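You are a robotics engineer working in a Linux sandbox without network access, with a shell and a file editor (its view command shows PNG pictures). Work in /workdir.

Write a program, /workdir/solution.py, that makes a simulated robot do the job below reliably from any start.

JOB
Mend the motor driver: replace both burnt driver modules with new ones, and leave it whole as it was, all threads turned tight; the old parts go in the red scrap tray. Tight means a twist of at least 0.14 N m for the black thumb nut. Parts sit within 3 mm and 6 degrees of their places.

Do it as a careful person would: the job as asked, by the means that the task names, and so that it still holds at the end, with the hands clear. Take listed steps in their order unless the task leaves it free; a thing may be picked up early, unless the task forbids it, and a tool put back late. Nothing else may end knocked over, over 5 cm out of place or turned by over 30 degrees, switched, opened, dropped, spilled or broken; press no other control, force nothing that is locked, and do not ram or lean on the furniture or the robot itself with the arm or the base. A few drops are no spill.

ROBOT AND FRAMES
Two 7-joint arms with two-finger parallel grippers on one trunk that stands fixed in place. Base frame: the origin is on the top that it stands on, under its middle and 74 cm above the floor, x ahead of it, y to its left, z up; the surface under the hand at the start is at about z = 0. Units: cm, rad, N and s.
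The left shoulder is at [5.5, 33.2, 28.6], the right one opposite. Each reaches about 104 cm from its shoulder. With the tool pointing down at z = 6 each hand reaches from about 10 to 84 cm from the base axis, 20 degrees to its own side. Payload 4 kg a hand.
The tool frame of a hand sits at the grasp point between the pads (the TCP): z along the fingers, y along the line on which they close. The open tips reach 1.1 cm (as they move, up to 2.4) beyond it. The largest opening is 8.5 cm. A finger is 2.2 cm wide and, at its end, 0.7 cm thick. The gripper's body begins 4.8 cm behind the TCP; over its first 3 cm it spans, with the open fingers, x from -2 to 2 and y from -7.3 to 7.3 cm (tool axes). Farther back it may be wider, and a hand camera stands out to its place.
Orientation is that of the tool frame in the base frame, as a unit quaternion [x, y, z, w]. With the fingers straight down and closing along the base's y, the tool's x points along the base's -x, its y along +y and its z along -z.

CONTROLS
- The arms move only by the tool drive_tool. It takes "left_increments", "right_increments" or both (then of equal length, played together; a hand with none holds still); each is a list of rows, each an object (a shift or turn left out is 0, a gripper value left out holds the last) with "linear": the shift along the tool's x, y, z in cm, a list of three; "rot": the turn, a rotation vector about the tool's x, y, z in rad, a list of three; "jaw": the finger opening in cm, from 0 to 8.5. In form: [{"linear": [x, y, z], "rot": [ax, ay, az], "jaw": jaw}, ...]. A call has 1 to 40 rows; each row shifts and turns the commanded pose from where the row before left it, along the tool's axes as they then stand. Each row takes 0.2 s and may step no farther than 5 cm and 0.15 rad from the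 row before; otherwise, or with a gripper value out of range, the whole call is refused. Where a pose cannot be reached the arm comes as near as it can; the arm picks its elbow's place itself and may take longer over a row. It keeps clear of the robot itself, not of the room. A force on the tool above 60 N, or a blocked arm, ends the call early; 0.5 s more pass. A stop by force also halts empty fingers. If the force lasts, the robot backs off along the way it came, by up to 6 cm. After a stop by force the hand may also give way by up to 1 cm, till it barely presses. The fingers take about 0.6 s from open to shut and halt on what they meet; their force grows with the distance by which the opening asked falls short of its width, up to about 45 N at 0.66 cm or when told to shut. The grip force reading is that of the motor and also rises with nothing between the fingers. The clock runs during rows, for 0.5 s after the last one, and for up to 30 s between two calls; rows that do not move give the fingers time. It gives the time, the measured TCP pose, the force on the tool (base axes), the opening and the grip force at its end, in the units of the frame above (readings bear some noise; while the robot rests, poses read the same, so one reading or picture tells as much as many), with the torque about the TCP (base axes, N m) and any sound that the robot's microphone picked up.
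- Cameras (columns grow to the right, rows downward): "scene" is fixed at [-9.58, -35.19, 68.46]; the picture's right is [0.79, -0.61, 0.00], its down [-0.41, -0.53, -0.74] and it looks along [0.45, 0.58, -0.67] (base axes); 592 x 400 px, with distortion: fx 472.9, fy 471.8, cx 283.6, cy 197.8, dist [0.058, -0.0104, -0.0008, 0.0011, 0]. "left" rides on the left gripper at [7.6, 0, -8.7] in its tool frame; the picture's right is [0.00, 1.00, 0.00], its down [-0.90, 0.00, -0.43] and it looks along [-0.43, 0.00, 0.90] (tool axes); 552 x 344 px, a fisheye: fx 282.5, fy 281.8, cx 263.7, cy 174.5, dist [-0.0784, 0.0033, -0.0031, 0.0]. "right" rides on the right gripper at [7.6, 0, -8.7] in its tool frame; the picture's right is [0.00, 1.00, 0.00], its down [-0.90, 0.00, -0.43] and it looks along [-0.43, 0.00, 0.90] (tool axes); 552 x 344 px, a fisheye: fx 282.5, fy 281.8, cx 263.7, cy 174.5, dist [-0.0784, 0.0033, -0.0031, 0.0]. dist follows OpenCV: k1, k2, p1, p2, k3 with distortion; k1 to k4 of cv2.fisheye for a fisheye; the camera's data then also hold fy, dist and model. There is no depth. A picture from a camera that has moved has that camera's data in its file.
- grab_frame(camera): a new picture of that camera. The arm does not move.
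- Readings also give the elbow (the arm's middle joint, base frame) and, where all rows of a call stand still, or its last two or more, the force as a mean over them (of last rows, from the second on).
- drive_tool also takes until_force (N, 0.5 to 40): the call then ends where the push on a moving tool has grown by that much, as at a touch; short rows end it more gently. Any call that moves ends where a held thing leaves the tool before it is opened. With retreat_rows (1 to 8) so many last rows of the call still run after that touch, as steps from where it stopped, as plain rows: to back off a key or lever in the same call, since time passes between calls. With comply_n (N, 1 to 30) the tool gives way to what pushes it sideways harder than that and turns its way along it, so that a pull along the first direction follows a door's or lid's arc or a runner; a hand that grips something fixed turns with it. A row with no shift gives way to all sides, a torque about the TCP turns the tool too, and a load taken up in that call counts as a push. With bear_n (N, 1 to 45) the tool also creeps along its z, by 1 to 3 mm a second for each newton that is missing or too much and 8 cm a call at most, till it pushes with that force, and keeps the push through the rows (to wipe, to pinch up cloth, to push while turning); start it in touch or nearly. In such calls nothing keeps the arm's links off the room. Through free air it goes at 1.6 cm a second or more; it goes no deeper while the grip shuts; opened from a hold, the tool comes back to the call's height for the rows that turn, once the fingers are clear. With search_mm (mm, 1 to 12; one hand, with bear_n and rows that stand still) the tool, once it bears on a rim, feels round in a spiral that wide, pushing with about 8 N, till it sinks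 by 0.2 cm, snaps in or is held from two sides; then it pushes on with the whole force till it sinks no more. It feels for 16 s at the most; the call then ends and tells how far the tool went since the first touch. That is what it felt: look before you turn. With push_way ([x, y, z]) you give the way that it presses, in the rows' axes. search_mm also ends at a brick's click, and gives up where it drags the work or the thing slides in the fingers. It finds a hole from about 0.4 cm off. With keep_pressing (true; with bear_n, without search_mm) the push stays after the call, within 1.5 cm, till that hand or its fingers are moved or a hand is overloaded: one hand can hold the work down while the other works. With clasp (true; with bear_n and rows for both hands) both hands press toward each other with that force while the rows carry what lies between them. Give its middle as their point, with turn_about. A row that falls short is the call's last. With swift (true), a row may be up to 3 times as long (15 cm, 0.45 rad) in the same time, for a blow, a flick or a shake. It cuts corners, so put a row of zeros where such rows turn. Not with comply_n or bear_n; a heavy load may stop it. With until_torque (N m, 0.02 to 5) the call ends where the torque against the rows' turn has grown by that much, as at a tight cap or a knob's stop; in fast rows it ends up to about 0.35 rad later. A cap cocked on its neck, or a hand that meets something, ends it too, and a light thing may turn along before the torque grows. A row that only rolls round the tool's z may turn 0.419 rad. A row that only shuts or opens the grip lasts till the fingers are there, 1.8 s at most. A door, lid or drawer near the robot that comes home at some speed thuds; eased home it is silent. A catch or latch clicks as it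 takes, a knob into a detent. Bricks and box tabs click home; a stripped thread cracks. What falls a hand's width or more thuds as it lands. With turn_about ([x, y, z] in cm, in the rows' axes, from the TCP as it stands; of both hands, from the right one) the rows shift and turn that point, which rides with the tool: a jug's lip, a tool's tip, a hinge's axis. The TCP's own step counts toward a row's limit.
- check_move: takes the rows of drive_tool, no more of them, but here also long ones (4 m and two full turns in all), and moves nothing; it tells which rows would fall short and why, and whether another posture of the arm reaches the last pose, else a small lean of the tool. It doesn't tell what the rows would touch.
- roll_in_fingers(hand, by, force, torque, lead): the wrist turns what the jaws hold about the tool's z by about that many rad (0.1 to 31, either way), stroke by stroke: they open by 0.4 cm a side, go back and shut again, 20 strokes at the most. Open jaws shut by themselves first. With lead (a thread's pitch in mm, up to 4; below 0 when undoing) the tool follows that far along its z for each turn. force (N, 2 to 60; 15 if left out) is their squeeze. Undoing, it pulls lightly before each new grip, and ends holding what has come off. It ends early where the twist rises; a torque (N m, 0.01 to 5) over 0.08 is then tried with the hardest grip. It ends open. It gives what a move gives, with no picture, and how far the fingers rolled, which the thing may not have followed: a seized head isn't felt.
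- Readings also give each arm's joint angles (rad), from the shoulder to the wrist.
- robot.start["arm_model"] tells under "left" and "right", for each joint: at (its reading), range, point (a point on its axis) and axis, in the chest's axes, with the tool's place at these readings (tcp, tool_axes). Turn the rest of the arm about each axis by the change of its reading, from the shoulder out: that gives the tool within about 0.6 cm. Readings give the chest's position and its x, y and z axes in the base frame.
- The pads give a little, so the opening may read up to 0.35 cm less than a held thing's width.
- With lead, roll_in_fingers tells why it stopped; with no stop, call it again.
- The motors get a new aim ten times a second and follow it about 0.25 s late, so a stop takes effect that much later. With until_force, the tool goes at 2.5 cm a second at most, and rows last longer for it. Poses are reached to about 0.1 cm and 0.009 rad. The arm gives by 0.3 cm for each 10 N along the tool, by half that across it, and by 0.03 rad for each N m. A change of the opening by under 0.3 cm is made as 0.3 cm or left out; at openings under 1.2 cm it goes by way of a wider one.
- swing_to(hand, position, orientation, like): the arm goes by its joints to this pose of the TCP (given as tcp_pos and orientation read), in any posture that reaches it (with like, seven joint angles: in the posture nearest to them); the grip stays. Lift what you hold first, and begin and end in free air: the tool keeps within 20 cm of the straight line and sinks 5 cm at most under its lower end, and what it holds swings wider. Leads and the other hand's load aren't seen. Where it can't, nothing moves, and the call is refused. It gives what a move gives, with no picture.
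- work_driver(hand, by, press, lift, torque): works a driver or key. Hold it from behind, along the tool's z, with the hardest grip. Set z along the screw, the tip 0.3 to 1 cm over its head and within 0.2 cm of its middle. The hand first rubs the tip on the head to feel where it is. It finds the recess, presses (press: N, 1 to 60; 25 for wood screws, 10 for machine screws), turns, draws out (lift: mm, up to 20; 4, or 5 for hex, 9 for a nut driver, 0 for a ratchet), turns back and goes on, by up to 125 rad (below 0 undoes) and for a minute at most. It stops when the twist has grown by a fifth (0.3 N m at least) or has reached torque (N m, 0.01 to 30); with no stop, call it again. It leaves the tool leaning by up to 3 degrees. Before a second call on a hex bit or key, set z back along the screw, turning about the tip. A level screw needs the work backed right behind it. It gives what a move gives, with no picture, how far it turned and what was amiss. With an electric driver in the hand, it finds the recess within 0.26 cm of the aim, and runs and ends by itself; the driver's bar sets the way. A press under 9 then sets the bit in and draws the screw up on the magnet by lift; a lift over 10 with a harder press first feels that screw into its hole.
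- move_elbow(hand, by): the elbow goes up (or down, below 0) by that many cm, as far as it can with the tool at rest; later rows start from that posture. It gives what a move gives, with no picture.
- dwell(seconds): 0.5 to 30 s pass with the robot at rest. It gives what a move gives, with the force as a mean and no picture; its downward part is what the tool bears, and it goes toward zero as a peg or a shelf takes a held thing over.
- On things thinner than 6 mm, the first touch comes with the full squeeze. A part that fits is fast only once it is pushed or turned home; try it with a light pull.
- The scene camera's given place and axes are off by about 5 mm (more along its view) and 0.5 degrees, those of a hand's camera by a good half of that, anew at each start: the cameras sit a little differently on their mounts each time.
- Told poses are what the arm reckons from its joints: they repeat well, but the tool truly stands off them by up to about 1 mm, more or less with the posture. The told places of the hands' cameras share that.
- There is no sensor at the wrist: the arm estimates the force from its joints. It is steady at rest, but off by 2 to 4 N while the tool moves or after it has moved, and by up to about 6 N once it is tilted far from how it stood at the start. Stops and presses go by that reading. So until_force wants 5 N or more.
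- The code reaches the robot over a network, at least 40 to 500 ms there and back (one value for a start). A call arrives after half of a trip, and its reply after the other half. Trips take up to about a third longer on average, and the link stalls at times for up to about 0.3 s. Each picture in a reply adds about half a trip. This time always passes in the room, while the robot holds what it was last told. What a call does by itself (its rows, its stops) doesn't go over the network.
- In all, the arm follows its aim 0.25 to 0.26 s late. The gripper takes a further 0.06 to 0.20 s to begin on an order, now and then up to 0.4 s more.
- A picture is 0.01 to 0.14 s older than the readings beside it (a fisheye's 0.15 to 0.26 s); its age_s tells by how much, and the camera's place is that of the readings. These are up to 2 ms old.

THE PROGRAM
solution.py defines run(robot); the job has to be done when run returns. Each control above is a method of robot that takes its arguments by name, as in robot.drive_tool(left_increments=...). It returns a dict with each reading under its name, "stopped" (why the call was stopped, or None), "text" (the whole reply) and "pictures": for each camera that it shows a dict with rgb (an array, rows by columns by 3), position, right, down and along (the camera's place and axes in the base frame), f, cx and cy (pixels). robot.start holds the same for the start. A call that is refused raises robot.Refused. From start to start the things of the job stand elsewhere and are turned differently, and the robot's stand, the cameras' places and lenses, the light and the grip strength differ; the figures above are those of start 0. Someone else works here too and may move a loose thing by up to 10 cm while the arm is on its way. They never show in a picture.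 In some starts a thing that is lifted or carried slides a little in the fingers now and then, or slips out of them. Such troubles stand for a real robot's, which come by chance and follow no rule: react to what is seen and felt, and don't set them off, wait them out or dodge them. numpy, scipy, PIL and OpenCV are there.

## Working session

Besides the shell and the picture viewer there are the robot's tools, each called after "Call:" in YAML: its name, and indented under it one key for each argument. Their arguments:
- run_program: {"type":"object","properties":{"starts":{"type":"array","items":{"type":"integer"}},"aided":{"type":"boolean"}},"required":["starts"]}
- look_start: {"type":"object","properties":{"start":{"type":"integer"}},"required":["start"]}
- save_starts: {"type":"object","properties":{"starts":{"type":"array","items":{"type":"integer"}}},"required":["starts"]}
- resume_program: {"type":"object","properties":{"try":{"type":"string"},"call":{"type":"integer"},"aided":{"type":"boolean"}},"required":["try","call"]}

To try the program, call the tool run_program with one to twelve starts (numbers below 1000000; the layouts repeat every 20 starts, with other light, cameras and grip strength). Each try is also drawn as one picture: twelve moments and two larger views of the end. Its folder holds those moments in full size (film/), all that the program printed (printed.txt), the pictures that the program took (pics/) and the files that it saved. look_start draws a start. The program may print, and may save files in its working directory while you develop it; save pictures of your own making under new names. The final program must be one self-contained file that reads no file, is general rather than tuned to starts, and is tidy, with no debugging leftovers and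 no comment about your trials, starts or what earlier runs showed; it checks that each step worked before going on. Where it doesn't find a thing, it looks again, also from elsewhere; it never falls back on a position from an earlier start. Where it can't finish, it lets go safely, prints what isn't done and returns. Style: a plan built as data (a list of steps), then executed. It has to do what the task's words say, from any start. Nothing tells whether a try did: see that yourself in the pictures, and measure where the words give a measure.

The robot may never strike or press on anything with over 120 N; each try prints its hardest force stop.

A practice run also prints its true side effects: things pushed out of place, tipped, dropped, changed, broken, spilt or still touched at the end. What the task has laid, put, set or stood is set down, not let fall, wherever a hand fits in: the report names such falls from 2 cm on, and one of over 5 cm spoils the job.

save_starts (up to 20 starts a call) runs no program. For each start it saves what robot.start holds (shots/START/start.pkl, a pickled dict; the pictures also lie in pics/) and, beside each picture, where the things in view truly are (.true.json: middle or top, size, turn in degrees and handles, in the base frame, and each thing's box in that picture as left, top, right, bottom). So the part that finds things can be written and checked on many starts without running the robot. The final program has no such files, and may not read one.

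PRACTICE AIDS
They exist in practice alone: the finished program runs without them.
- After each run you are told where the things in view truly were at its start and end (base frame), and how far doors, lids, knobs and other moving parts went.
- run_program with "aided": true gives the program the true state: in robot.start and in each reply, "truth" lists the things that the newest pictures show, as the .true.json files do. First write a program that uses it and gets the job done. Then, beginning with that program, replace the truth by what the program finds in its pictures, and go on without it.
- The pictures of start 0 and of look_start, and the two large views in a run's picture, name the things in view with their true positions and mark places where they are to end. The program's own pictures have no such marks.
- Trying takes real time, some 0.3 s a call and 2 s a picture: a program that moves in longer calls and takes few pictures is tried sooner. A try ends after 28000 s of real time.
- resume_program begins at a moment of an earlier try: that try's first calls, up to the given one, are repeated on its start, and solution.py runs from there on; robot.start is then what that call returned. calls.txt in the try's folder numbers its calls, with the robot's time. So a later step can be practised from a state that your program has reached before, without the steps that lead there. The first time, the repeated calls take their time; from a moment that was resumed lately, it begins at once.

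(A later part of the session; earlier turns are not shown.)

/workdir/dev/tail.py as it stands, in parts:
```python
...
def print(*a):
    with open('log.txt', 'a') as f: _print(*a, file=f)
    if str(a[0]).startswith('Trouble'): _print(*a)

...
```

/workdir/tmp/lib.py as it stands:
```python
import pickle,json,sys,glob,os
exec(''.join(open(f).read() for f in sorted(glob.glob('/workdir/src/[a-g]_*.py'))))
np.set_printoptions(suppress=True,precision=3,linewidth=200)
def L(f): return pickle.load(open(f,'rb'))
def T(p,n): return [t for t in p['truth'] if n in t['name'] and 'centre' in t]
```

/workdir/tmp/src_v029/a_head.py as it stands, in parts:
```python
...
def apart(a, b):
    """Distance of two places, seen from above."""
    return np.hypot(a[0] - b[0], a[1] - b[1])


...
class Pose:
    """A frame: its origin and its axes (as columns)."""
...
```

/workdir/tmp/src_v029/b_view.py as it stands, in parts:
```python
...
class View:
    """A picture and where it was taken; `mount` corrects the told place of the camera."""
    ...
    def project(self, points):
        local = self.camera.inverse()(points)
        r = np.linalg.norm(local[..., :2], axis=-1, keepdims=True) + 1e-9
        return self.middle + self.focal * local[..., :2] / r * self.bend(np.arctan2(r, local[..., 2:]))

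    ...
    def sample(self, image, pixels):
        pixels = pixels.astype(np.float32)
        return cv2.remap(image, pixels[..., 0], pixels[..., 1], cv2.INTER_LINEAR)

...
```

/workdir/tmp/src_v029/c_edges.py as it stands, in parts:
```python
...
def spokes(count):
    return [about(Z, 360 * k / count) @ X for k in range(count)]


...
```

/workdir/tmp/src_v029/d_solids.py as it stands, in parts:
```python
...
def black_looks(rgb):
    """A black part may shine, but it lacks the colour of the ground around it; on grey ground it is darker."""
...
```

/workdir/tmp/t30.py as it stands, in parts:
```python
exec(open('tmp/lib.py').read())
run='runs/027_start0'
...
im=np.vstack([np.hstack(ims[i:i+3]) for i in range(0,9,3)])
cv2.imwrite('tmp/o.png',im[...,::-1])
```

```bash
cd /workdir && cat dev/mont.py; python3 - <<'E'
exec(open('tmp/lib.py').read())
ims=[]
for n in (48,50,54,69,71,74,78,92):
    p=L(f'runs/029_start4/p{n:03d}.pkl'); v=View(p,p['mount'])
    ts=[t for t in T(p,'nut')]
    t=min(ts,key=lambda t:t['centre'][2]); print(n,{k:t[k] for k in t if k not in('box',)})
    u=v.project(np.array(t['centre'])).astype(int)
    x0,y0=np.clip(u-40,0,[552-80,344-80])
    a=p['rgb'][y0:y0+80,x0:x0+80]; b=(black_looks(v.rgb)[y0:y0+80,x0:x0+80,:1].repeat(3,2)*255).astype(np.uint8)
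    ims.append(cv2.resize(np.vstack([a,b]),None,fx=2.5,fy=2.5,interpolation=cv2.INTER_CUBIC))
cv2.imwrite('tmp/o.png',np.hstack(ims)[...,::-1])
E
```

```text
import sys, pickle, cv2, numpy as np
out, scale, cols = sys.argv[1], float(sys.argv[2]), int(sys.argv[3])
ims=[]
for f in sys.argv[4:]:
    crop=None
    if '@' in f:
        f,c=f.split('@'); crop=list(map(int,c.split(',')))
    im = pickle.load(open(f,'rb'))['rgb'][:,:,::-1] if f.endswith('.pkl') else cv2.imread(f)
    if crop: im=im[crop[1]:crop[3],crop[0]:crop[2]]
    im=cv2.resize(np.ascontiguousarray(im),None,fx=scale,fy=scale,interpolation=cv2.INTER_CUBIC)
    cv2.putText(im,'/'.join(f.split('/')[-2:])[-34:],(4,14),cv2.FONT_HERSHEY_SIMPLEX,0.45,(0,255,255),1)
    ims.append(im)
H=max(i.shape[0] for i in ims); W=max(i.shape[1] for i in ims)
ims=[np.pad(i,((0,H-i.shape[0]),(0,W-i.shape[1]),(0,0))) for i in ims]
while len(ims)%cols: ims.append(np.zeros_like(ims[0]))
cv2.imwrite(out,np.vstack([np.hstack(ims[i:i+cols]) for i in range(0,len(ims),cols)]))
48 {'name': 'black thumb nut', 'centre': [41.8, 18.7, 1.7], 'size': [1.9, 1.9, 1.4], 'yaw': -102.0, 'tilt': 180, 'foot_top_z': [1.0, 2.4]}
50 {'name': 'black thumb nut', 'centre': [41.8, 18.7, 1.7], 'size': [1.9, 1.9, 1.4], 'yaw': -102.0, 'tilt': 180, 'foot_top_z': [1.0, 2.4]}
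54 {'name': 'black thumb nut', 'centre': [41.8, 18.7, 1.7], 'size': [1.9, 1.9, 1.4], 'yaw': -102.0, 'tilt': 180, 'foot_top_z': [1.0, 2.4]}
69 {'name': 'black thumb nut', 'centre': [24.2, 5.5, 1.7], 'size': [1.9, 1.9, 1.4], 'yaw': 152.0, 'tilt': 180, 'foot_top_z': [1.0, 2.4]}
71 {'name': 'black thumb nut', 'centre': [24.2, 5.5, 1.7], 'size': [1.9, 1.9, 1.4], 'yaw': 152.0, 'tilt': 180, 'foot_top_z': [1.0, 2.4]}
74 {'name': 'black thumb nut', 'centre': [24.2, 5.5, 1.7], 'size': [1.9, 1.9, 1.4], 'yaw': 152.0, 'tilt': 180, 'foot_top_z': [1.0, 2.4]}
78 {'name': 'black thumb nut', 'centre': [24.2, 5.5, 1.7], 'size': [1.9, 1.9, 1.4], 'yaw': 152.0, 'tilt': 180, 'foot_top_z': [1.0, 2.4]}
92 {'name': 'black thumb nut', 'centre': [24.2, 5.1, 1.7], 'size': [1.9, 1.9, 1.4], 'yaw': 51.0, 'tilt': 180, 'foot_top_z': [1.0, 2.4]}
```

View /workdir/tmp/o.png

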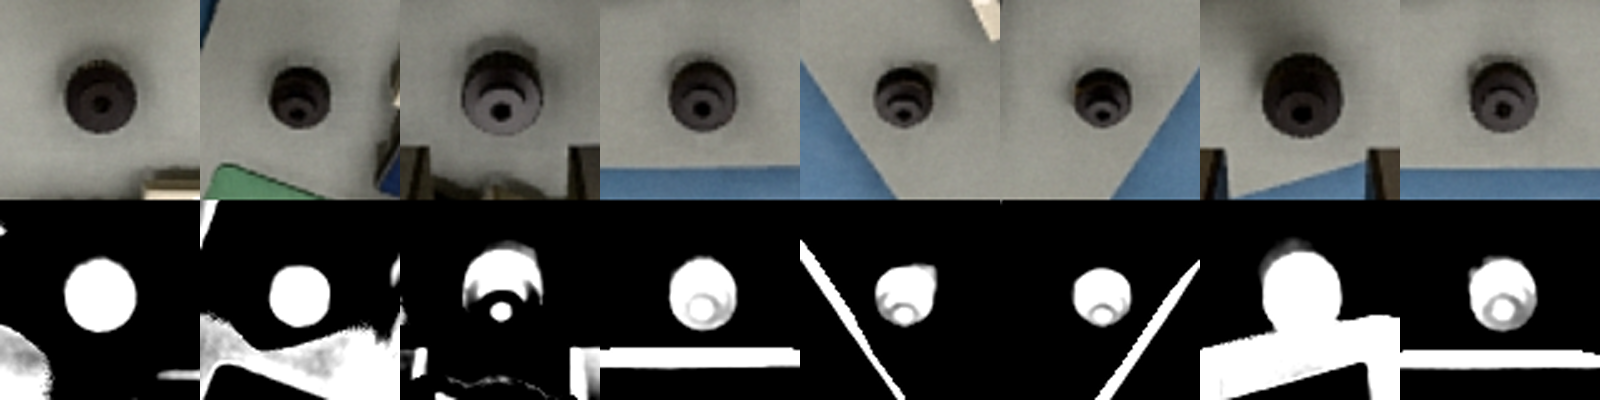

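```bash
cd /workdir && for s in 7 8 0; do echo "#### $s"; sed -E 's/F \[[^]]*\]//' runs/029_start$s/log.txt | cut -c1-200 | grep -B9 -A26 '^Trouble' | grep -v option; done
```

```text
#### 7
   333 l swing   -> [42.98, 14.08, 11.6]  w 8.48 q7 1.56 el [20. 15. 64.] t 798.5   
   334 picture left
fan guard [42.927 14.033  1.874] -0.310720052567796 0.0 1.0
   335 l drive 1 rows {'jaw': 5.6}  -> [42.95, 14.05, 11.62]  w 5.61 q7 1.56 el [20. 15. 64.] t 801.0   
   336 l drive 3 rows   -> [42.92, 14.07, 5.64]  w 5.61 q7 1.66 el [23. 13. 61.] t 802.3   
   337 l drive 5 rows  {'until_force': 12} -> [42.88, 14.01, 3.43]  w 5.61 q7 1.68 el [25. 12. 60.] t 804.0   
   338 l drive 1 rows {'jaw': 3.4000000000000004}  -> [42.93, 14.02, 3.59]  w 4.41 q7 1.68 el [25. 13. 60.] t 805.4   
   339 l drive 10 rows   -> [42.9, 14.06, 12.39]  w 4.41 q7 1.54 el [20. 15. 64.] t 808.1   
   340 l drive 5 rows   -> [35.01, 12.21, 12.4]  w 3.4 q7 1.40 el [14. 16. 66.] t 809.6   stopped in row 5 (left hand): the held thing left the tool; the commanded pose is now the measured one
Trouble with "put on the fan guard": it slipped out of the fingers
   341 l drive 1 rows   -> [35.01, 12.21, 12.4]  w 3.4 q7 1.40 el [14. 16. 66.] t 810.5   
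   342 l drive 1 rows   -> [34.99, 12.21, 13.04]  w 3.4 q7 1.39 el [14. 17. 67.] t 811.5   
   343 r drive 1 rows   -> [30.02, -49.99, 19.03]  w 3.63 q7 0.01 el [  5. -45.  69.] t 812.4   
   344 r swing   -> [30.02, -49.99, 19.03]  w 3.63 q7 0.01 el [  5. -45.  69.] t 813.4   
   345 l drive 1 rows {'jaw': 8.5}  -> [34.99, 12.23, 13.01]  w 8.53 q7 1.39 el [14. 17. 67.] t 814.9   
   346 l swing   -> [42.94, 14.0, 11.56]  w 8.53 q7 1.56 el [20. 15. 64.] t 816.5   
   347 picture left
fan guard [41.803 13.176  2.329] -1.7604898950962982 0.0 0.5426356589147286
fan guard [40.928 13.187  2.425] 0.04098669288250703 0.0 0.7945736434108527
fan guard [40.997 13.181  2.422] 0.04059656294026483 14.172179897497013 1.0
   348 l drive 1 rows {'jaw': 5.6}  -> [42.94, 13.97, 11.6]  w 5.61 q7 1.56 el [20. 15. 64.] t 820.3   
   349 l drive 2 rows   -> [41.88, 13.17, 5.95]  w 5.61 q7 1.63 el [27. 12. 58.] t 821.4   
   350 l drive 5 rows  {'until_force': 12} -> [41.41, 13.19, 4.05]  w 5.65 q7 1.65 el [28. 12. 57.] t 823.2   
   351 l drive 1 rows {'jaw': 3.4000000000000004}  -> [41.42, 13.16, 4.26]  w 4.41 q7 1.64 el [28. 12. 58.] t 824.5   
   352 l drive 9 rows   -> [41.39, 13.19, 12.48]  w 4.41 q7 1.56 el [24. 14. 62.] t 827.0   
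   353 l drive 4 rows   -> [33.55, 11.84, 12.4]  w 4.41 q7 1.36 el [13. 17. 67.] t 828.6   
   354 picture left
in hand [ 0.  -0.   1.5] [-0.031  0.013  1.864] 0.055709745027135826 0.2562725322091103 0.9922480620155039
   355 l drive 2 rows   -> [33.64, 11.76, 11.83]  w 4.41 q7 1.37 el [13. 16. 66.] t 831.0   
   356 l drive 9 rows  {'until_force': 8} -> [33.64, 11.86, 9.4]  w 4.41 q7 1.42 el [15. 15. 66.] t 833.6   
plate down [0. 0. 0.] 0.03572148462249025
   357 l drive 1 rows {'jaw': 5.6}  -> [33.64, 11.81, 9.28]  w 5.61 q7 1.42 el [15. 15. 66.] t 834.9   
   358 l drive 1 rows   -> [33.64, 11.87, 11.64]  w 5.61 q7 1.36 el [14. 17. 66.] t 835.9   
   359 l drive 1 rows {'jaw': 8.5}  -> [33.64, 11.88, 11.63]  w 8.48 q7 1.36 el [14. 17. 66.] t 837.2   
   360 l swing   -> [33.58, 11.79, 11.65]  w 8.48 q7 1.39 el [13. 16. 66.] t 838.2   
   361 picture left
--
   369 l drive 1 rows {'jaw': 2.7}  -> [36.51, 26.93, 11.61]  w 2.75 q7 -0.29 el [18. 21. 67.] t 858.5   
   370 l drive 2 rows   -> [36.46, 27.04, 8.12]  w 2.75 q7 -0.18 el [21. 20. 66.] t 859.6   
   371 picture left
again [36.486 26.94   1.9  ] 8.722292248244136 0.12919577616130853
   372 l drive 1 rows {'jaw': 2.7}  -> [36.49, 27.02, 8.17]  w 2.75 q7 -0.18 el [21. 20. 66.] t 861.3   
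   373 l drive 4 rows   -> [36.52, 26.95, 5.8]  w 2.75 q7 0.25 el [24. 22. 65.] t 862.9   
   374 l drive 5 rows  {'until_force': 12} -> [36.46, 26.93, 3.62]  w 2.75 q7 0.31 el [26. 22. 64.] t 864.6   
   375 l drive 1 rows {'jaw': 0.8999999999999999}  -> [36.5, 26.9, 3.67]  w 0.92 q7 0.31 el [26. 22. 64.] t 865.8   
   376 l drive 1 rows {'jaw': 2.9}  -> [36.5, 26.9, 3.66]  w 2.92 q7 0.31 el [26. 22. 64.] t 867.1   
Trouble with "screw on the left nut": the grip missed
   377 l drive 1 rows   -> [36.5, 26.9, 3.67]  w 2.92 q7 0.31 el [26. 22. 64.] t 868.0   
   378 l drive 4 rows   -> [36.53, 26.92, 12.97]  w 2.92 q7 0.05 el [17. 24. 68.] t 869.6   
   379 r drive 1 rows   -> [30.02, -50.0, 19.03]  w 3.63 q7 0.01 el [  5. -45.  69.] t 870.5   
   380 r swing   -> [30.02, -49.99, 19.03]  w 3.63 q7 0.01 el [  5. -45.  69.] t 871.5   
   381 l drive 1 rows {'jaw': 8.5}  -> [36.52, 26.92, 12.96]  w 8.53 q7 0.05 el [17. 24. 68.] t 873.0   
   382 l swing   -> [36.51, 27.01, 11.57]  w 8.53 q7 0.36 el [18. 20. 67.] t 874.9   
   383 picture left
   384 l swing   -> [39.47, 20.6, 11.6]  w 8.53 q7 1.25 el [19. 19. 66.] t 879.1   
   385 picture left
   386 l swing   -> [39.42, 33.36, 11.6]  w 8.53 q7 -0.58 el [22. 23. 66.] t 886.3   
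   387 picture left
   388 l swing   -> [35.95, 23.26, 13.16]  w 8.53 q7 -0.73 el [15. 21. 68.] t 889.4   
   389 l swing   -> [32.51, 13.11, 14.78]  w 8.53 q7 -0.84 el [11. 20. 68.] t 891.1   
   390 l swing   -> [29.02, 2.99, 16.39]  w 8.53 q7 -0.84 el [ 9. 17. 67.] t 892.6   
   391 l swing   -> [25.63, -7.14, 18.0]  w 8.53 q7 -0.78 el [ 7. 12. 65.] t 894.2   
   392 picture left
   393 l swing   -> [29.86, -16.72, 14.78]  w 8.53 q7 -0.84 el [11.  5. 59.] t 896.8   
   394 l swing   -> [34.07, -26.33, 11.57]  w 8.53 q7 -0.93 el [16. -2. 50.] t 899.0   
   395 picture left
   396 l swing   -> [37.02, -19.98, 11.6]  w 8.53 q7 -1.95 el [17.  2. 54.] t 903.5   
   397 picture left
nut [ 33.582 -26.212   1.6  ] [ 33.451 -26.184   1.331] 12.151455547205083 0.0 0.6313615762263272 1.2058290329888124
   398 l swing   -> [33.24, -10.68, 13.76]  w 8.53 q7 -1.39 el [12.  7. 61.] t 908.3   
   399 l swing   -> [29.42, -1.44, 15.89]  w 8.53 q7 -0.90 el [ 8. 12. 65.] t 910.7   
   400 l swing   -> [25.62, 7.84, 18.01]  w 8.53 q7 -0.50 el [ 4. 20. 69.] t 912.8   
   401 picture left
#### 8
   98 l drive 1 rows {'jaw': 8.5}  -> [42.78, 14.02, 11.6]  w 8.5 q7 1.56 el [20. 15. 64.] t 349.3   
   99 l swing   -> [33.49, 11.98, 11.64]  w 8.5 q7 1.40 el [13. 16. 66.] t 350.8   
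   100 picture left
fan block [33.417 11.978  6.562] -0.05615832653333039 0.0 1.0
   101 l drive 1 rows {'jaw': 5.6}  -> [33.54, 12.01, 11.61]  w 5.66 q7 1.40 el [14. 16. 66.] t 352.8   
   102 l drive 1 rows   -> [33.42, 12.02, 9.94]  w 5.66 q7 1.43 el [14. 15. 66.] t 353.7   
   103 l drive 5 rows  {'until_force': 12} -> [33.43, 11.97, 7.82]  w 5.66 q7 1.48 el [16. 14. 65.] t 355.3   
   104 l drive 1 rows {'jaw': 3.4000000000000004}  -> [33.43, 11.96, 7.83]  w 4.41 q7 1.48 el [16. 14. 65.] t 356.6   
   105 l drive 5 rows   -> [33.38, 11.99, 11.94]  w 3.43 q7 1.39 el [13. 16. 67.] t 358.0   stopped in row 5 (left hand): the held thing left the tool; the commanded pose is now the measured one
Trouble with "take off the fan block": it slipped out of the fingers
   106 l drive 1 rows   -> [33.39, 11.98, 11.95]  w 3.43 q7 1.38 el [13. 16. 67.] t 358.8   
   107 l drive 1 rows   -> [33.36, 12.02, 13.03]  w 3.43 q7 1.36 el [13. 17. 67.] t 359.6   
   108 r drive 1 rows   -> [29.98, -49.98, 18.98]  w 8.5 q7 0.01 el [  5. -45.  69.] t 360.5   
   109 r swing   -> [29.98, -49.98, 18.98]  w 8.5 q7 0.01 el [  5. -45.  69.] t 361.3   
   110 l drive 1 rows {'jaw': 8.5}  -> [33.37, 12.03, 13.02]  w 8.5 q7 1.36 el [13. 17. 67.] t 362.5   
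   111 l swing   -> [33.42, 12.01, 11.58]  w 8.5 q7 1.39 el [14. 16. 66.] t 363.5   
   112 picture left
fan block [33.447 12.007  6.589] 0.047513132241748274 0.0 1.0
   113 l drive 1 rows {'jaw': 5.6}  -> [33.41, 11.99, 11.59]  w 5.66 q7 1.39 el [14. 16. 66.] t 365.5   
   114 l drive 1 rows   -> [33.41, 12.04, 9.96]  w 5.66 q7 1.45 el [14. 15. 66.] t 366.3   
   115 l drive 5 rows  {'until_force': 12} -> [33.49, 12.03, 7.8]  w 5.66 q7 1.49 el [16. 14. 65.] t 367.9   
   116 l drive 1 rows {'jaw': 3.4000000000000004}  -> [33.5, 12.03, 7.83]  w 4.41 q7 1.49 el [16. 14. 65.] t 369.1   
   117 l drive 5 rows   -> [33.4, 12.05, 12.37]  w 4.41 q7 1.37 el [13. 17. 67.] t 370.8   
   118 l drive 5 rows   -> [42.85, 14.02, 12.39]  w 4.41 q7 1.56 el [19. 15. 64.] t 372.4   
   119 picture left
in hand [0.  0.  1.2] [ 0.024 -0.028  1.257] -0.09358114182746528 0.16208130496294992 1.0
   120 l drive 3 rows   -> [42.82, 14.08, 5.65]  w 4.41 q7 1.67 el [23. 13. 61.] t 374.5   
   121 l drive 18 rows  {'until_force': 7} -> [42.86, 14.06, 4.31]  w 4.41 q7 1.68 el [24. 12. 60.] t 377.1   stopped in row 10 (left hand): the force on the tool changed by as much as was asked; the 
   122 l drive 1 rows {'jaw': 5.6}  -> [42.86, 14.07, 4.31]  w 5.62 q7 1.68 el [24. 12. 60.] t 378.1   
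   123 l drive 3 rows   -> [42.77, 14.02, 11.55]  w 5.62 q7 1.57 el [20. 15. 64.] t 379.3   
   124 l drive 1 rows {'jaw': 8.5}  -> [42.84, 14.07, 11.55]  w 8.46 q7 1.57 el [20. 15. 64.] t 380.9   
   125 l swing   -> [42.84, 14.07, 11.56]  w 8.46 q7 1.57 el [20. 15. 64.] t 381.8   
   126 picture left
fan block [42.905 14.014  3.04 ] -0.016271896292227195 0.0 1.0
== 7 take off the heat sink (after call 126)
   127 l drive 1 rows {'jaw': 8.5}  -> [42.84, 14.07, 11.55]  w 8.46 q7 1.57 el [20. 15. 64.] t 383.4   
--
   196 l swing   -> [25.45, 5.05, 11.56]  w 8.5 q7 -1.56 el [ 7. 14. 66.] t 491.7   
   197 picture left
new module [22.765 -1.482  2.046] [22.758 -1.473  2.076] 102.57775408891548 0.0 0.9957708935139669 0.08010710262639259
  grip [0.   0.   1.45] 0.9874046268659431
   198 l swing   -> [22.76, -1.47, 11.58]  w 8.5 q7 0.67 el [ 7. 13. 65.] t 501.6   
   199 l drive 1 rows {'jaw': 3.5999999999999996}  -> [22.76, -1.47, 11.59]  w 3.55 q7 0.67 el [ 7. 13. 65.] t 503.0   
   200 l drive 2 rows   -> [22.83, -1.43, 7.98]  w 3.55 q7 0.74 el [ 7. 10. 64.] t 504.0   
   201 picture left
again [22.747 -1.465  2.08 ] 102.34748665641901 1165.3938562320723
Trouble with "fit the first new module": the new module is no longer where it was
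   202 l drive 1 rows   -> [22.81, -1.45, 8.02]  w 3.55 q7 0.74 el [ 7. 10. 64.] t 505.3   
   203 l drive 2 rows   -> [22.74, -1.45, 13.09]  w 3.55 q7 0.65 el [ 6. 14. 66.] t 506.4   
   204 r drive 1 rows   -> [30.03, -50.0, 19.01]  w 0.0 q7 0.02 el [  5. -45.  69.] t 507.2   
   205 r swing   -> [30.03, -50.0, 19.01]  w 0.0 q7 0.02 el [  5. -45.  69.] t 508.1   
   206 l swing   -> [27.16, 5.38, 12.58]  w 3.55 q7 0.19 el [ 9. 16. 67.] t 510.2   
   207 l swing   -> [31.5, 12.11, 12.11]  w 3.55 q7 -0.14 el [11. 16. 67.] t 512.0   
   208 picture left
site [33.532 12.086  0.   ] 0.4034097562048736 0.06523742230766842
in socket [-0.143 -0.513 -0.468] -0.9043381604203312 4.140826211366352
   209 l drive 1 rows {'jaw': 8.5}  -> [31.51, 12.08, 12.12]  w 8.5 q7 -0.14 el [11. 16. 67.] t 514.1   
   210 l swing   -> [27.09, 5.29, 11.83]  w 8.5 q7 -0.40 el [ 8. 14. 66.] t 515.6   
   211 l swing   -> [22.77, -1.46, 11.6]  w 8.5 q7 -0.61 el [ 5. 12. 65.] t 517.1   
   212 picture left
   213 l swing   -> [25.68, 4.91, 11.62]  w 8.5 q7 -1.56 el [ 7. 14. 66.] t 521.1   
   214 picture left
new module [25.967  1.923  2.136] [25.986  1.928  2.128] 100.42186705971227 0.0 1.0476193021642513 0.06246607368085602
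  grip [0.  0.  2.4] -0.018098102967054
   215 l swing   -> [25.94, 1.91, 11.67]  w 8.5 q7 -0.70 el [ 8. 13. 66.] t 527.4   
#### 0
   419 l swing   -> [39.22, 25.54, 11.54]  w 8.53 q7 1.41 el [20. 21. 66.] t 1043.1   
   420 picture left
nut [36.344 31.947  2.185] [36.348 31.916  1.908] 28.212726192306796 0.0 1.2078029676671633 0.019167466764876115
  grip [0.   0.   1.75] 0.903154629126235
   421 l swing   -> [36.32, 31.92, 11.62]  w 8.53 q7 0.04 el [19. 23. 67.] t 1050.7   
   422 l drive 1 rows {'jaw': 2.7}  -> [36.34, 31.89, 11.62]  w 2.67 q7 0.04 el [19. 23. 67.] t 1052.3   
   423 l drive 2 rows   -> [36.34, 31.9, 8.16]  w 2.67 q7 0.16 el [23. 22. 66.] t 1053.6   
   424 picture left
again [36.303 31.882  1.9  ] 63.46802863879984 10.414121480375266
Trouble with "screw on the left nut": the nut is no longer where it was
   425 l drive 1 rows   -> [36.34, 31.9, 8.2]  w 2.67 q7 0.16 el [23. 22. 66.] t 1055.6   
   426 l drive 2 rows   -> [36.34, 31.92, 12.96]  w 2.67 q7 -0.01 el [18. 23. 68.] t 1056.9   
   427 r drive 1 rows   -> [30.0, -49.96, 18.97]  w 3.64 q7 0.02 el [  5. -45.  69.] t 1058.0   
   428 r swing   -> [30.0, -49.96, 18.97]  w 3.64 q7 0.02 el [  5. -45.  69.] t 1059.1   
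   429 l drive 1 rows {'jaw': 8.5}  -> [36.32, 31.91, 12.91]  w 8.53 q7 -0.01 el [18. 23. 68.] t 1060.8   
   430 l swing   -> [36.34, 31.87, 11.57]  w 8.53 q7 0.54 el [19. 22. 67.] t 1063.5   
   431 picture left
   432 l swing   -> [39.31, 25.55, 11.58]  w 8.53 q7 1.40 el [19. 21. 66.] t 1067.9   
   433 picture left
   434 l swing   -> [39.3, 38.24, 11.6]  w 8.53 q7 -0.44 el [23. 26. 66.] t 1075.4   
   435 picture left
   436 l swing   -> [35.88, 28.25, 13.26]  w 8.53 q7 -0.58 el [16. 23. 68.] t 1078.9   
   437 l swing   -> [32.56, 18.09, 14.85]  w 8.53 q7 -0.72 el [11. 22. 69.] t 1080.9   
   438 l swing   -> [29.07, 7.96, 16.4]  w 8.53 q7 -0.75 el [ 8. 19. 68.] t 1082.6   
   439 l swing   -> [25.66, -2.07, 18.0]  w 8.53 q7 -0.70 el [ 6. 15. 67.] t 1084.2   
   440 picture left
   441 l swing   -> [29.98, -11.74, 14.75]  w 8.53 q7 -0.76 el [11.  7. 62.] t 1087.1   
   442 l swing   -> [34.38, -21.33, 11.54]  w 8.53 q7 -0.85 el [16.  1. 54.] t 1089.4   
   443 picture left
   444 l swing   -> [37.28, -15.06, 11.58]  w 8.53 q7 -1.85 el [17.  4. 57.] t 1094.3   
   445 picture left
nut [ 33.662 -21.359   1.6  ] [ 33.6   -21.306   1.28 ] 52.571161292017884 0.0 0.5798191717110648 1.0978308820569922
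   446 l swing   -> [37.26, -21.41, 11.61]  w 8.53 q7 -0.84 el [18.  1. 53.] t 1100.4   
   447 l swing   -> [37.31, -27.75, 11.57]  w 8.53 q7 0.16 el [20. -2. 47.] t 1104.3   
   448 picture left
nut [ 36.338 -24.509   7.994] [ 36.311 -24.536   8.12 ] 109.22083636084537 89.99999999990999 7.189946104464893 0.9901888446957121
```

```bash
cd /workdir && for s in 7 0; do echo "#### $s"; grep -v '^   [0-9]* [lr] ' runs/029_start$s/log.txt | sed -n '/== 16/,/== 17/p' | cut -c1-170 | grep -v twist; done; python3 - <<'E'
exec(open('tmp/lib.py').read())
for s in (0,7):
    last=None
    for f in sorted(glob.glob(f'runs/029_start{s}/p*.pkl')):
        p=L(f)
        if 'left nut' in p['step'] and 'screw' in p['step']:
            c=[(t['centre'],t.get('tilt')) for t in T(p,'nut')]
            if c!=last: print(f,c)
            last=c
E
```

```text
#### 7
== 16 screw on the left nut (after call 361)
   365 picture left
   367 picture left
nut [36.455 26.998  2.216] [36.502 26.98   1.92 ] 37.56144155203967 0.0 1.2199726435248919 0.013483929774585512
  grip [0.   0.   1.75] 0.9031964930328509
   371 picture left
again [36.486 26.94   1.9  ] 8.722292248244136 0.12919577616130853
Trouble with "screw on the left nut": the grip missed
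   383 picture left
   385 picture left
   387 picture left
   392 picture left
   395 picture left
   397 picture left
nut [ 33.582 -26.212   1.6  ] [ 33.451 -26.184   1.331] 12.151455547205083 0.0 0.6313615762263272 1.2058290329888124
   401 picture left
   405 picture left
   407 picture left
nut [30.741 33.701  2.153] [30.741 33.696  1.906] -13.274631261929786 0.0 1.2059425100135344 0.013956910204920236
  grip [0.   0.   1.75] 0.9020138698420129
   411 picture left
again [30.739 33.709  1.9  ] -15.30783422368599 0.08542356328699673
   419 picture left
guard [33.635 11.863  7.5  ] 0.045147951992186984 0.9466666666666667
nut down [0. 0. 0.] 8.75
nut top 0.07000000000000028
== 17 screw on the right nut (after call 468)
#### 0
== 16 screw on the left nut (after call 414)
   418 picture left
   420 picture left
nut [36.344 31.947  2.185] [36.348 31.916  1.908] 28.212726192306796 0.0 1.2078029676671633 0.019167466764876115
  grip [0.   0.   1.75] 0.903154629126235
   424 picture left
again [36.303 31.882  1.9  ] 63.46802863879984 10.414121480375266
Trouble with "screw on the left nut": the nut is no longer where it was
   431 picture left
   433 picture left
   435 picture left
   440 picture left
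   443 picture left
   445 picture left
nut [ 33.662 -21.359   1.6  ] [ 33.6   -21.306   1.28 ] 52.571161292017884 0.0 0.5798191717110648 1.0978308820569922
   448 picture left
nut [ 36.338 -24.509   7.994] [ 36.311 -24.536   8.12 ] 109.22083636084537 89.99999999990999 7.189946104464893 0.9901888446957121
nut [ 33.826 -18.96    1.6  ] [ 33.432 -18.385   0.594] 66.25442333892369 0.0 -0.10615694648400942 1.1810869338829286
nut [ 37.973 -20.419   1.6  ] [ 37.87  -20.249   0.885] 155.71591556712352 89.99999999990999 -0.045392554267634 1.624463237125429
nut [ 34.307 -20.24    3.117] [ 34.169 -20.205   2.937] 57.941674178071544 0.0 2.2368654692299734 0.8656001000124184
nut [ 35.295 -22.736   6.059] [ 35.335 -22.762   5.861] 0.40197018219120095 0.0 5.161446344653523 1.7383013524671864
nut [ 30.219 -21.683   6.212] [ 30.132 -21.569   6.068] 82.35313236410862 0.0 5.368385188488316 1.8175718684796855
   454 picture left
   458 picture left
   460 picture left
nut [37.374 40.753  2.278] [37.336 40.747  1.889] -33.02506650068002 0.0 1.188732495596565 0.018856592093859505
  grip [0.   0.   1.75] 0.903583215851602
   464 picture left
again [37.317 40.747  1.9  ] -35.89961010069926 0.12132533839874741
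   472 picture left
guard [33.655 16.938  7.5  ] 0.26392252678691297 0.9511111111111111
nut down [0. 0. 0.] 8.7
nut top 0.019999999999999574
== 17 screw on the right nut (after call 522)
runs/029_start0/p418.pkl [([36.4, 31.9, 1.9], 0), ([40.4, 32.0, 1.9], 0)]
runs/029_start0/p424.pkl [([37.4, 40.8, 1.9], 0), ([40.4, 32.0, 1.9], 0)]
runs/029_start0/p472.pkl [([33.6, 24.7, 11.3], 0), ([40.4, 32.0, 1.9], 0)]
runs/029_start7/p365.pkl [([36.5, 27.0, 1.9], 0), ([40.4, 27.0, 1.9], 0)]
runs/029_start7/p383.pkl [([30.7, 33.7, 1.9], 0), ([40.4, 27.0, 1.9], 0)]
runs/029_start7/p419.pkl [([33.6, 19.6, 11.2], 0), ([40.4, 27.0, 1.9], 0)]
```

```bash
cd /workdir && cat > tmp/t31.py <<'E'
exec(open('tmp/lib.py').read())
import random
rows=[]
for f in sorted(glob.glob('runs/02[79]_start*/p*.pkl')):
    p=L(f)
    if 'nut' not in p['step'] or not p.get('truth'): continue
    v=View(p,p['mount'])
    for t in T(p,'nut'):
        c=np.array(t['centre'])
        if c[2]>3 or apart(c,p['tcp'])>8: continue
        u=v.project(c).astype(int)
        if not(40<u[0]<510 and 40<u[1]<300): continue
        top=v.sample(v.rgb,v.project(np.array([[c+[0,0,0.62]+0.6*s for s in spokes(12)]])))[0].mean(0)
        rgb=v.rgb; grey=(rgb.max(2)-rgb.min(2))<0.15*rgb.max(2)
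        m=rgb.mean(2); g=m[grey&(m>70)]
        rows.append((top.mean()/np.median(g),f,u,top,np.median(g),np.percentile(g,25)))
rows.sort(key=lambda r:-r[0])
print(len(rows),np.percentile([r[0] for r in rows],[0,10,50,75,90,95,99,100]))
ims=[]
for r in rows[:24]:
    print(r[0].round(2),r[1],r[3],r[4],r[5])
    p=L(r[1]); u=r[2]
    ims.append(cv2.resize(p['rgb'][u[1]-40:u[1]+40,u[0]-40:u[0]+40],None,fx=2.4,fy=2.4))
cv2.imwrite('tmp/o.png',np.vstack([np.hstack(ims[i:i+8]) for i in (0,8,16)])[...,::-1])
E
python3 tmp/t31.py
```

```text
354 [0.083 0.154 0.371 0.502 0.609 0.661 0.747 0.789]
0.79 runs/029_start17/p407.pkl [114.086 106.234 104.038] 137.0 127.333336
0.76 runs/029_start19/p444.pkl [113.676 111.43  115.276] 149.33333 122.0
0.75 runs/029_start4/p054.pkl [97.072 93.052 91.473] 124.333336 110.0
0.75 runs/027_start1/p389.pkl [85.08  84.692 84.308] 113.333336 100.666664
0.75 runs/027_start2/p379.pkl [112.236 111.769 109.942] 149.0 131.66667
0.74 runs/029_start17/p470.pkl [99.227 92.16  90.406] 127.333336 114.0
0.72 runs/027_start16/p460.pkl [92.232 89.978 90.21 ] 126.666664 110.666664
0.71 runs/029_start7/p371.pkl [ 98.69  100.997 102.715] 142.66667 122.333336
0.71 runs/027_start12/p379.pkl [120.944 117.501 118.702] 168.66667 149.66667
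0.71 runs/027_start12/p082.pkl [127.613 124.089 125.2  ] 178.0 157.66667
0.7 runs/027_start15/p364.pkl [104.402 104.008 107.872] 151.0 122.333336
0.68 runs/029_start8/p399.pkl [98.445 95.732 97.095] 142.33333 124.0
0.68 runs/029_start8/p080.pkl [98.47  95.915 97.541] 142.66667 123.666664
0.67 runs/029_start18/p430.pkl [102.637 105.873 110.525] 158.0 135.66667
0.67 runs/029_start5/p373.pkl [111.172 104.944 104.761] 159.0 147.0
0.67 runs/027_start2/p427.pkl [118.484 118.278 116.372] 175.0 154.0
0.67 runs/029_start5/p081.pkl [107.845 101.897 101.434] 154.33333 142.33333
0.67 runs/027_start15/p414.pkl [108.17  107.971 111.876] 164.0 136.0
0.66 runs/029_start5/p438.pkl [97.411 91.064 91.446] 141.66667 126.333336
0.65 runs/029_start13/p084.pkl [102.602 108.513 114.586] 166.0 150.66667
0.65 runs/029_start6/p082.pkl [86.913 85.674 90.72 ] 135.0 121.333336
0.65 runs/029_start13/p396.pkl [ 90.65   95.241 100.132] 147.66667 129.33333
0.65 runs/029_start7/p478.pkl [ 98.424 101.081 102.479] 156.0 132.66667
0.64 runs/029_start13/p392.pkl [ 95.368 101.103 106.636] 156.66667 142.66667
```

View /workdir/tmp/o.png

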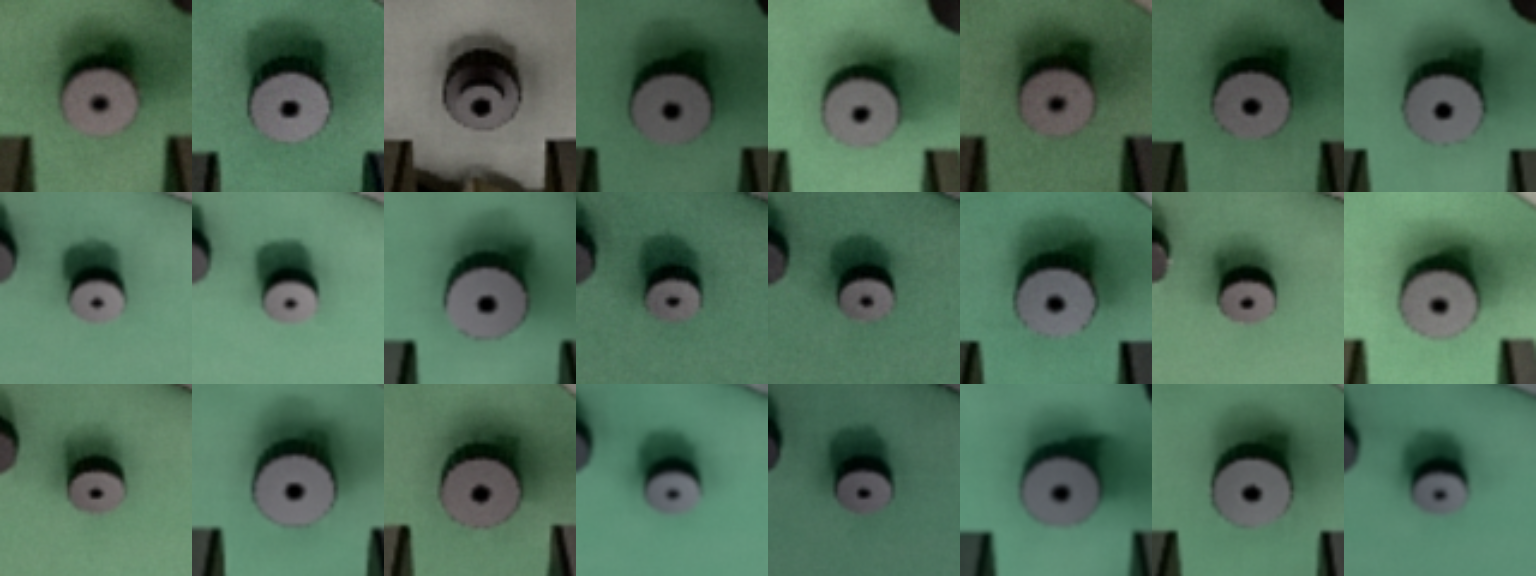

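```bash
cd /workdir && cat > tmp/t32.py <<'E'
exec(open('tmp/lib.py').read())
# plan map of the board to read the mat's outline
p=L('runs/029_start7/p401.pkl'); ims=[]
for f in ('runs/029_start7/p401.pkl','runs/029_start0/p454.pkl','runs/029_start7/p392.pkl'):
    p=L(f); v=View(p,p['mount']); site=Pose(*p['site'])
    xs,ys=np.meshgrid(np.arange(16,-16,-0.05),np.arange(34,-30,-0.05),indexing='ij')
    im=v.sample(v.rgb,v.project(site(np.dstack([xs,ys,np.full_like(xs,1.1)])))).astype(np.uint8).copy()
    for x in range(-15,16,5): cv2.line(im,(0,int((16-x)*20)),(1280,int((16-x)*20)),(255,255,0),1); cv2.putText(im,str(x),(2,int((16-x)*20)),0,0.5,(255,0,0),1)
    for y in range(-25,34,5): cv2.line(im,(int((34-y)*20),0),(int((34-y)*20),640),(255,255,0),1); cv2.putText(im,str(y),(int((34-y)*20),12),0,0.5,(255,0,0),1)
    ims.append(im)
cv2.imwrite('tmp/o.png',np.vstack(ims[1:])[...,::-1])
E
python3 tmp/t32.py; cat tmp/t22.py
```

```text
exec(open('tmp/lib.py').read())
import re, time as tm
from multiprocessing import Pool
def cases():
    for run in sys.argv[2:]:
        fs=sorted(glob.glob(f'runs/{run}/p*.pkl'),key=lambda f:int(re.search(r'p(\d+)\.pkl',f)[1]))
        ps=[L(f) for f in fs]
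        for (f,a),b in zip(zip(fs,ps),ps[1:]):
            if abs(a['tcp'][2]-11.6)<0.2 and abs(b['tcp'][2]-11.6)<0.2 and abs(apart(a['tcp'],b['tcp'])-7)<0.4:
                for name,kind in (('red driver','NEW'),('thumb nut','NUT')):
                    ts=[t for t in T(a,name) if apart(t['centre'],a['tcp'])<2.5 and t['centre'][2]<2.6]
                    if ts and kind in sys.argv[1]: yield f,a,b,kind,ts[0]
def one(c):
    f,a,b,kind,t=c; kind=globals()[kind]; t0=tm.time()
    views=[View(p,p['mount']) for p in (a,b)]; near=a['tcp']
    eyes = np.array([view.camera.place for view in views])
    first, second = (kind.spots(view) for view in views)
    places = [place for place, gap in [meeting(eyes, (x, y)) for x in first for y in second] if gap < 0.8 and apart(place, near) < 5]
    if not places: return f'{f} NONE {len(first)} {len(second)}'
    place=min(places,key=lambda p:apart(p,near)); pose,wrong=kind.fit_resting(views,place)
    return f"{f} n={len(first)},{len(second)} {place-t['centre']} {pose.place-t['centre']} low {kind.lowest(pose):.2f} tilt {pose.tilt:.0f}/{t['tilt']} yaw {wrap(pose.yaw-t['yaw']):.0f} wrong {wrong:.3f} {tm.time()-t0:.1f}s"
with Pool(2) as P:
    for r in P.imap(one,cases()): print(r,flush=True)
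```

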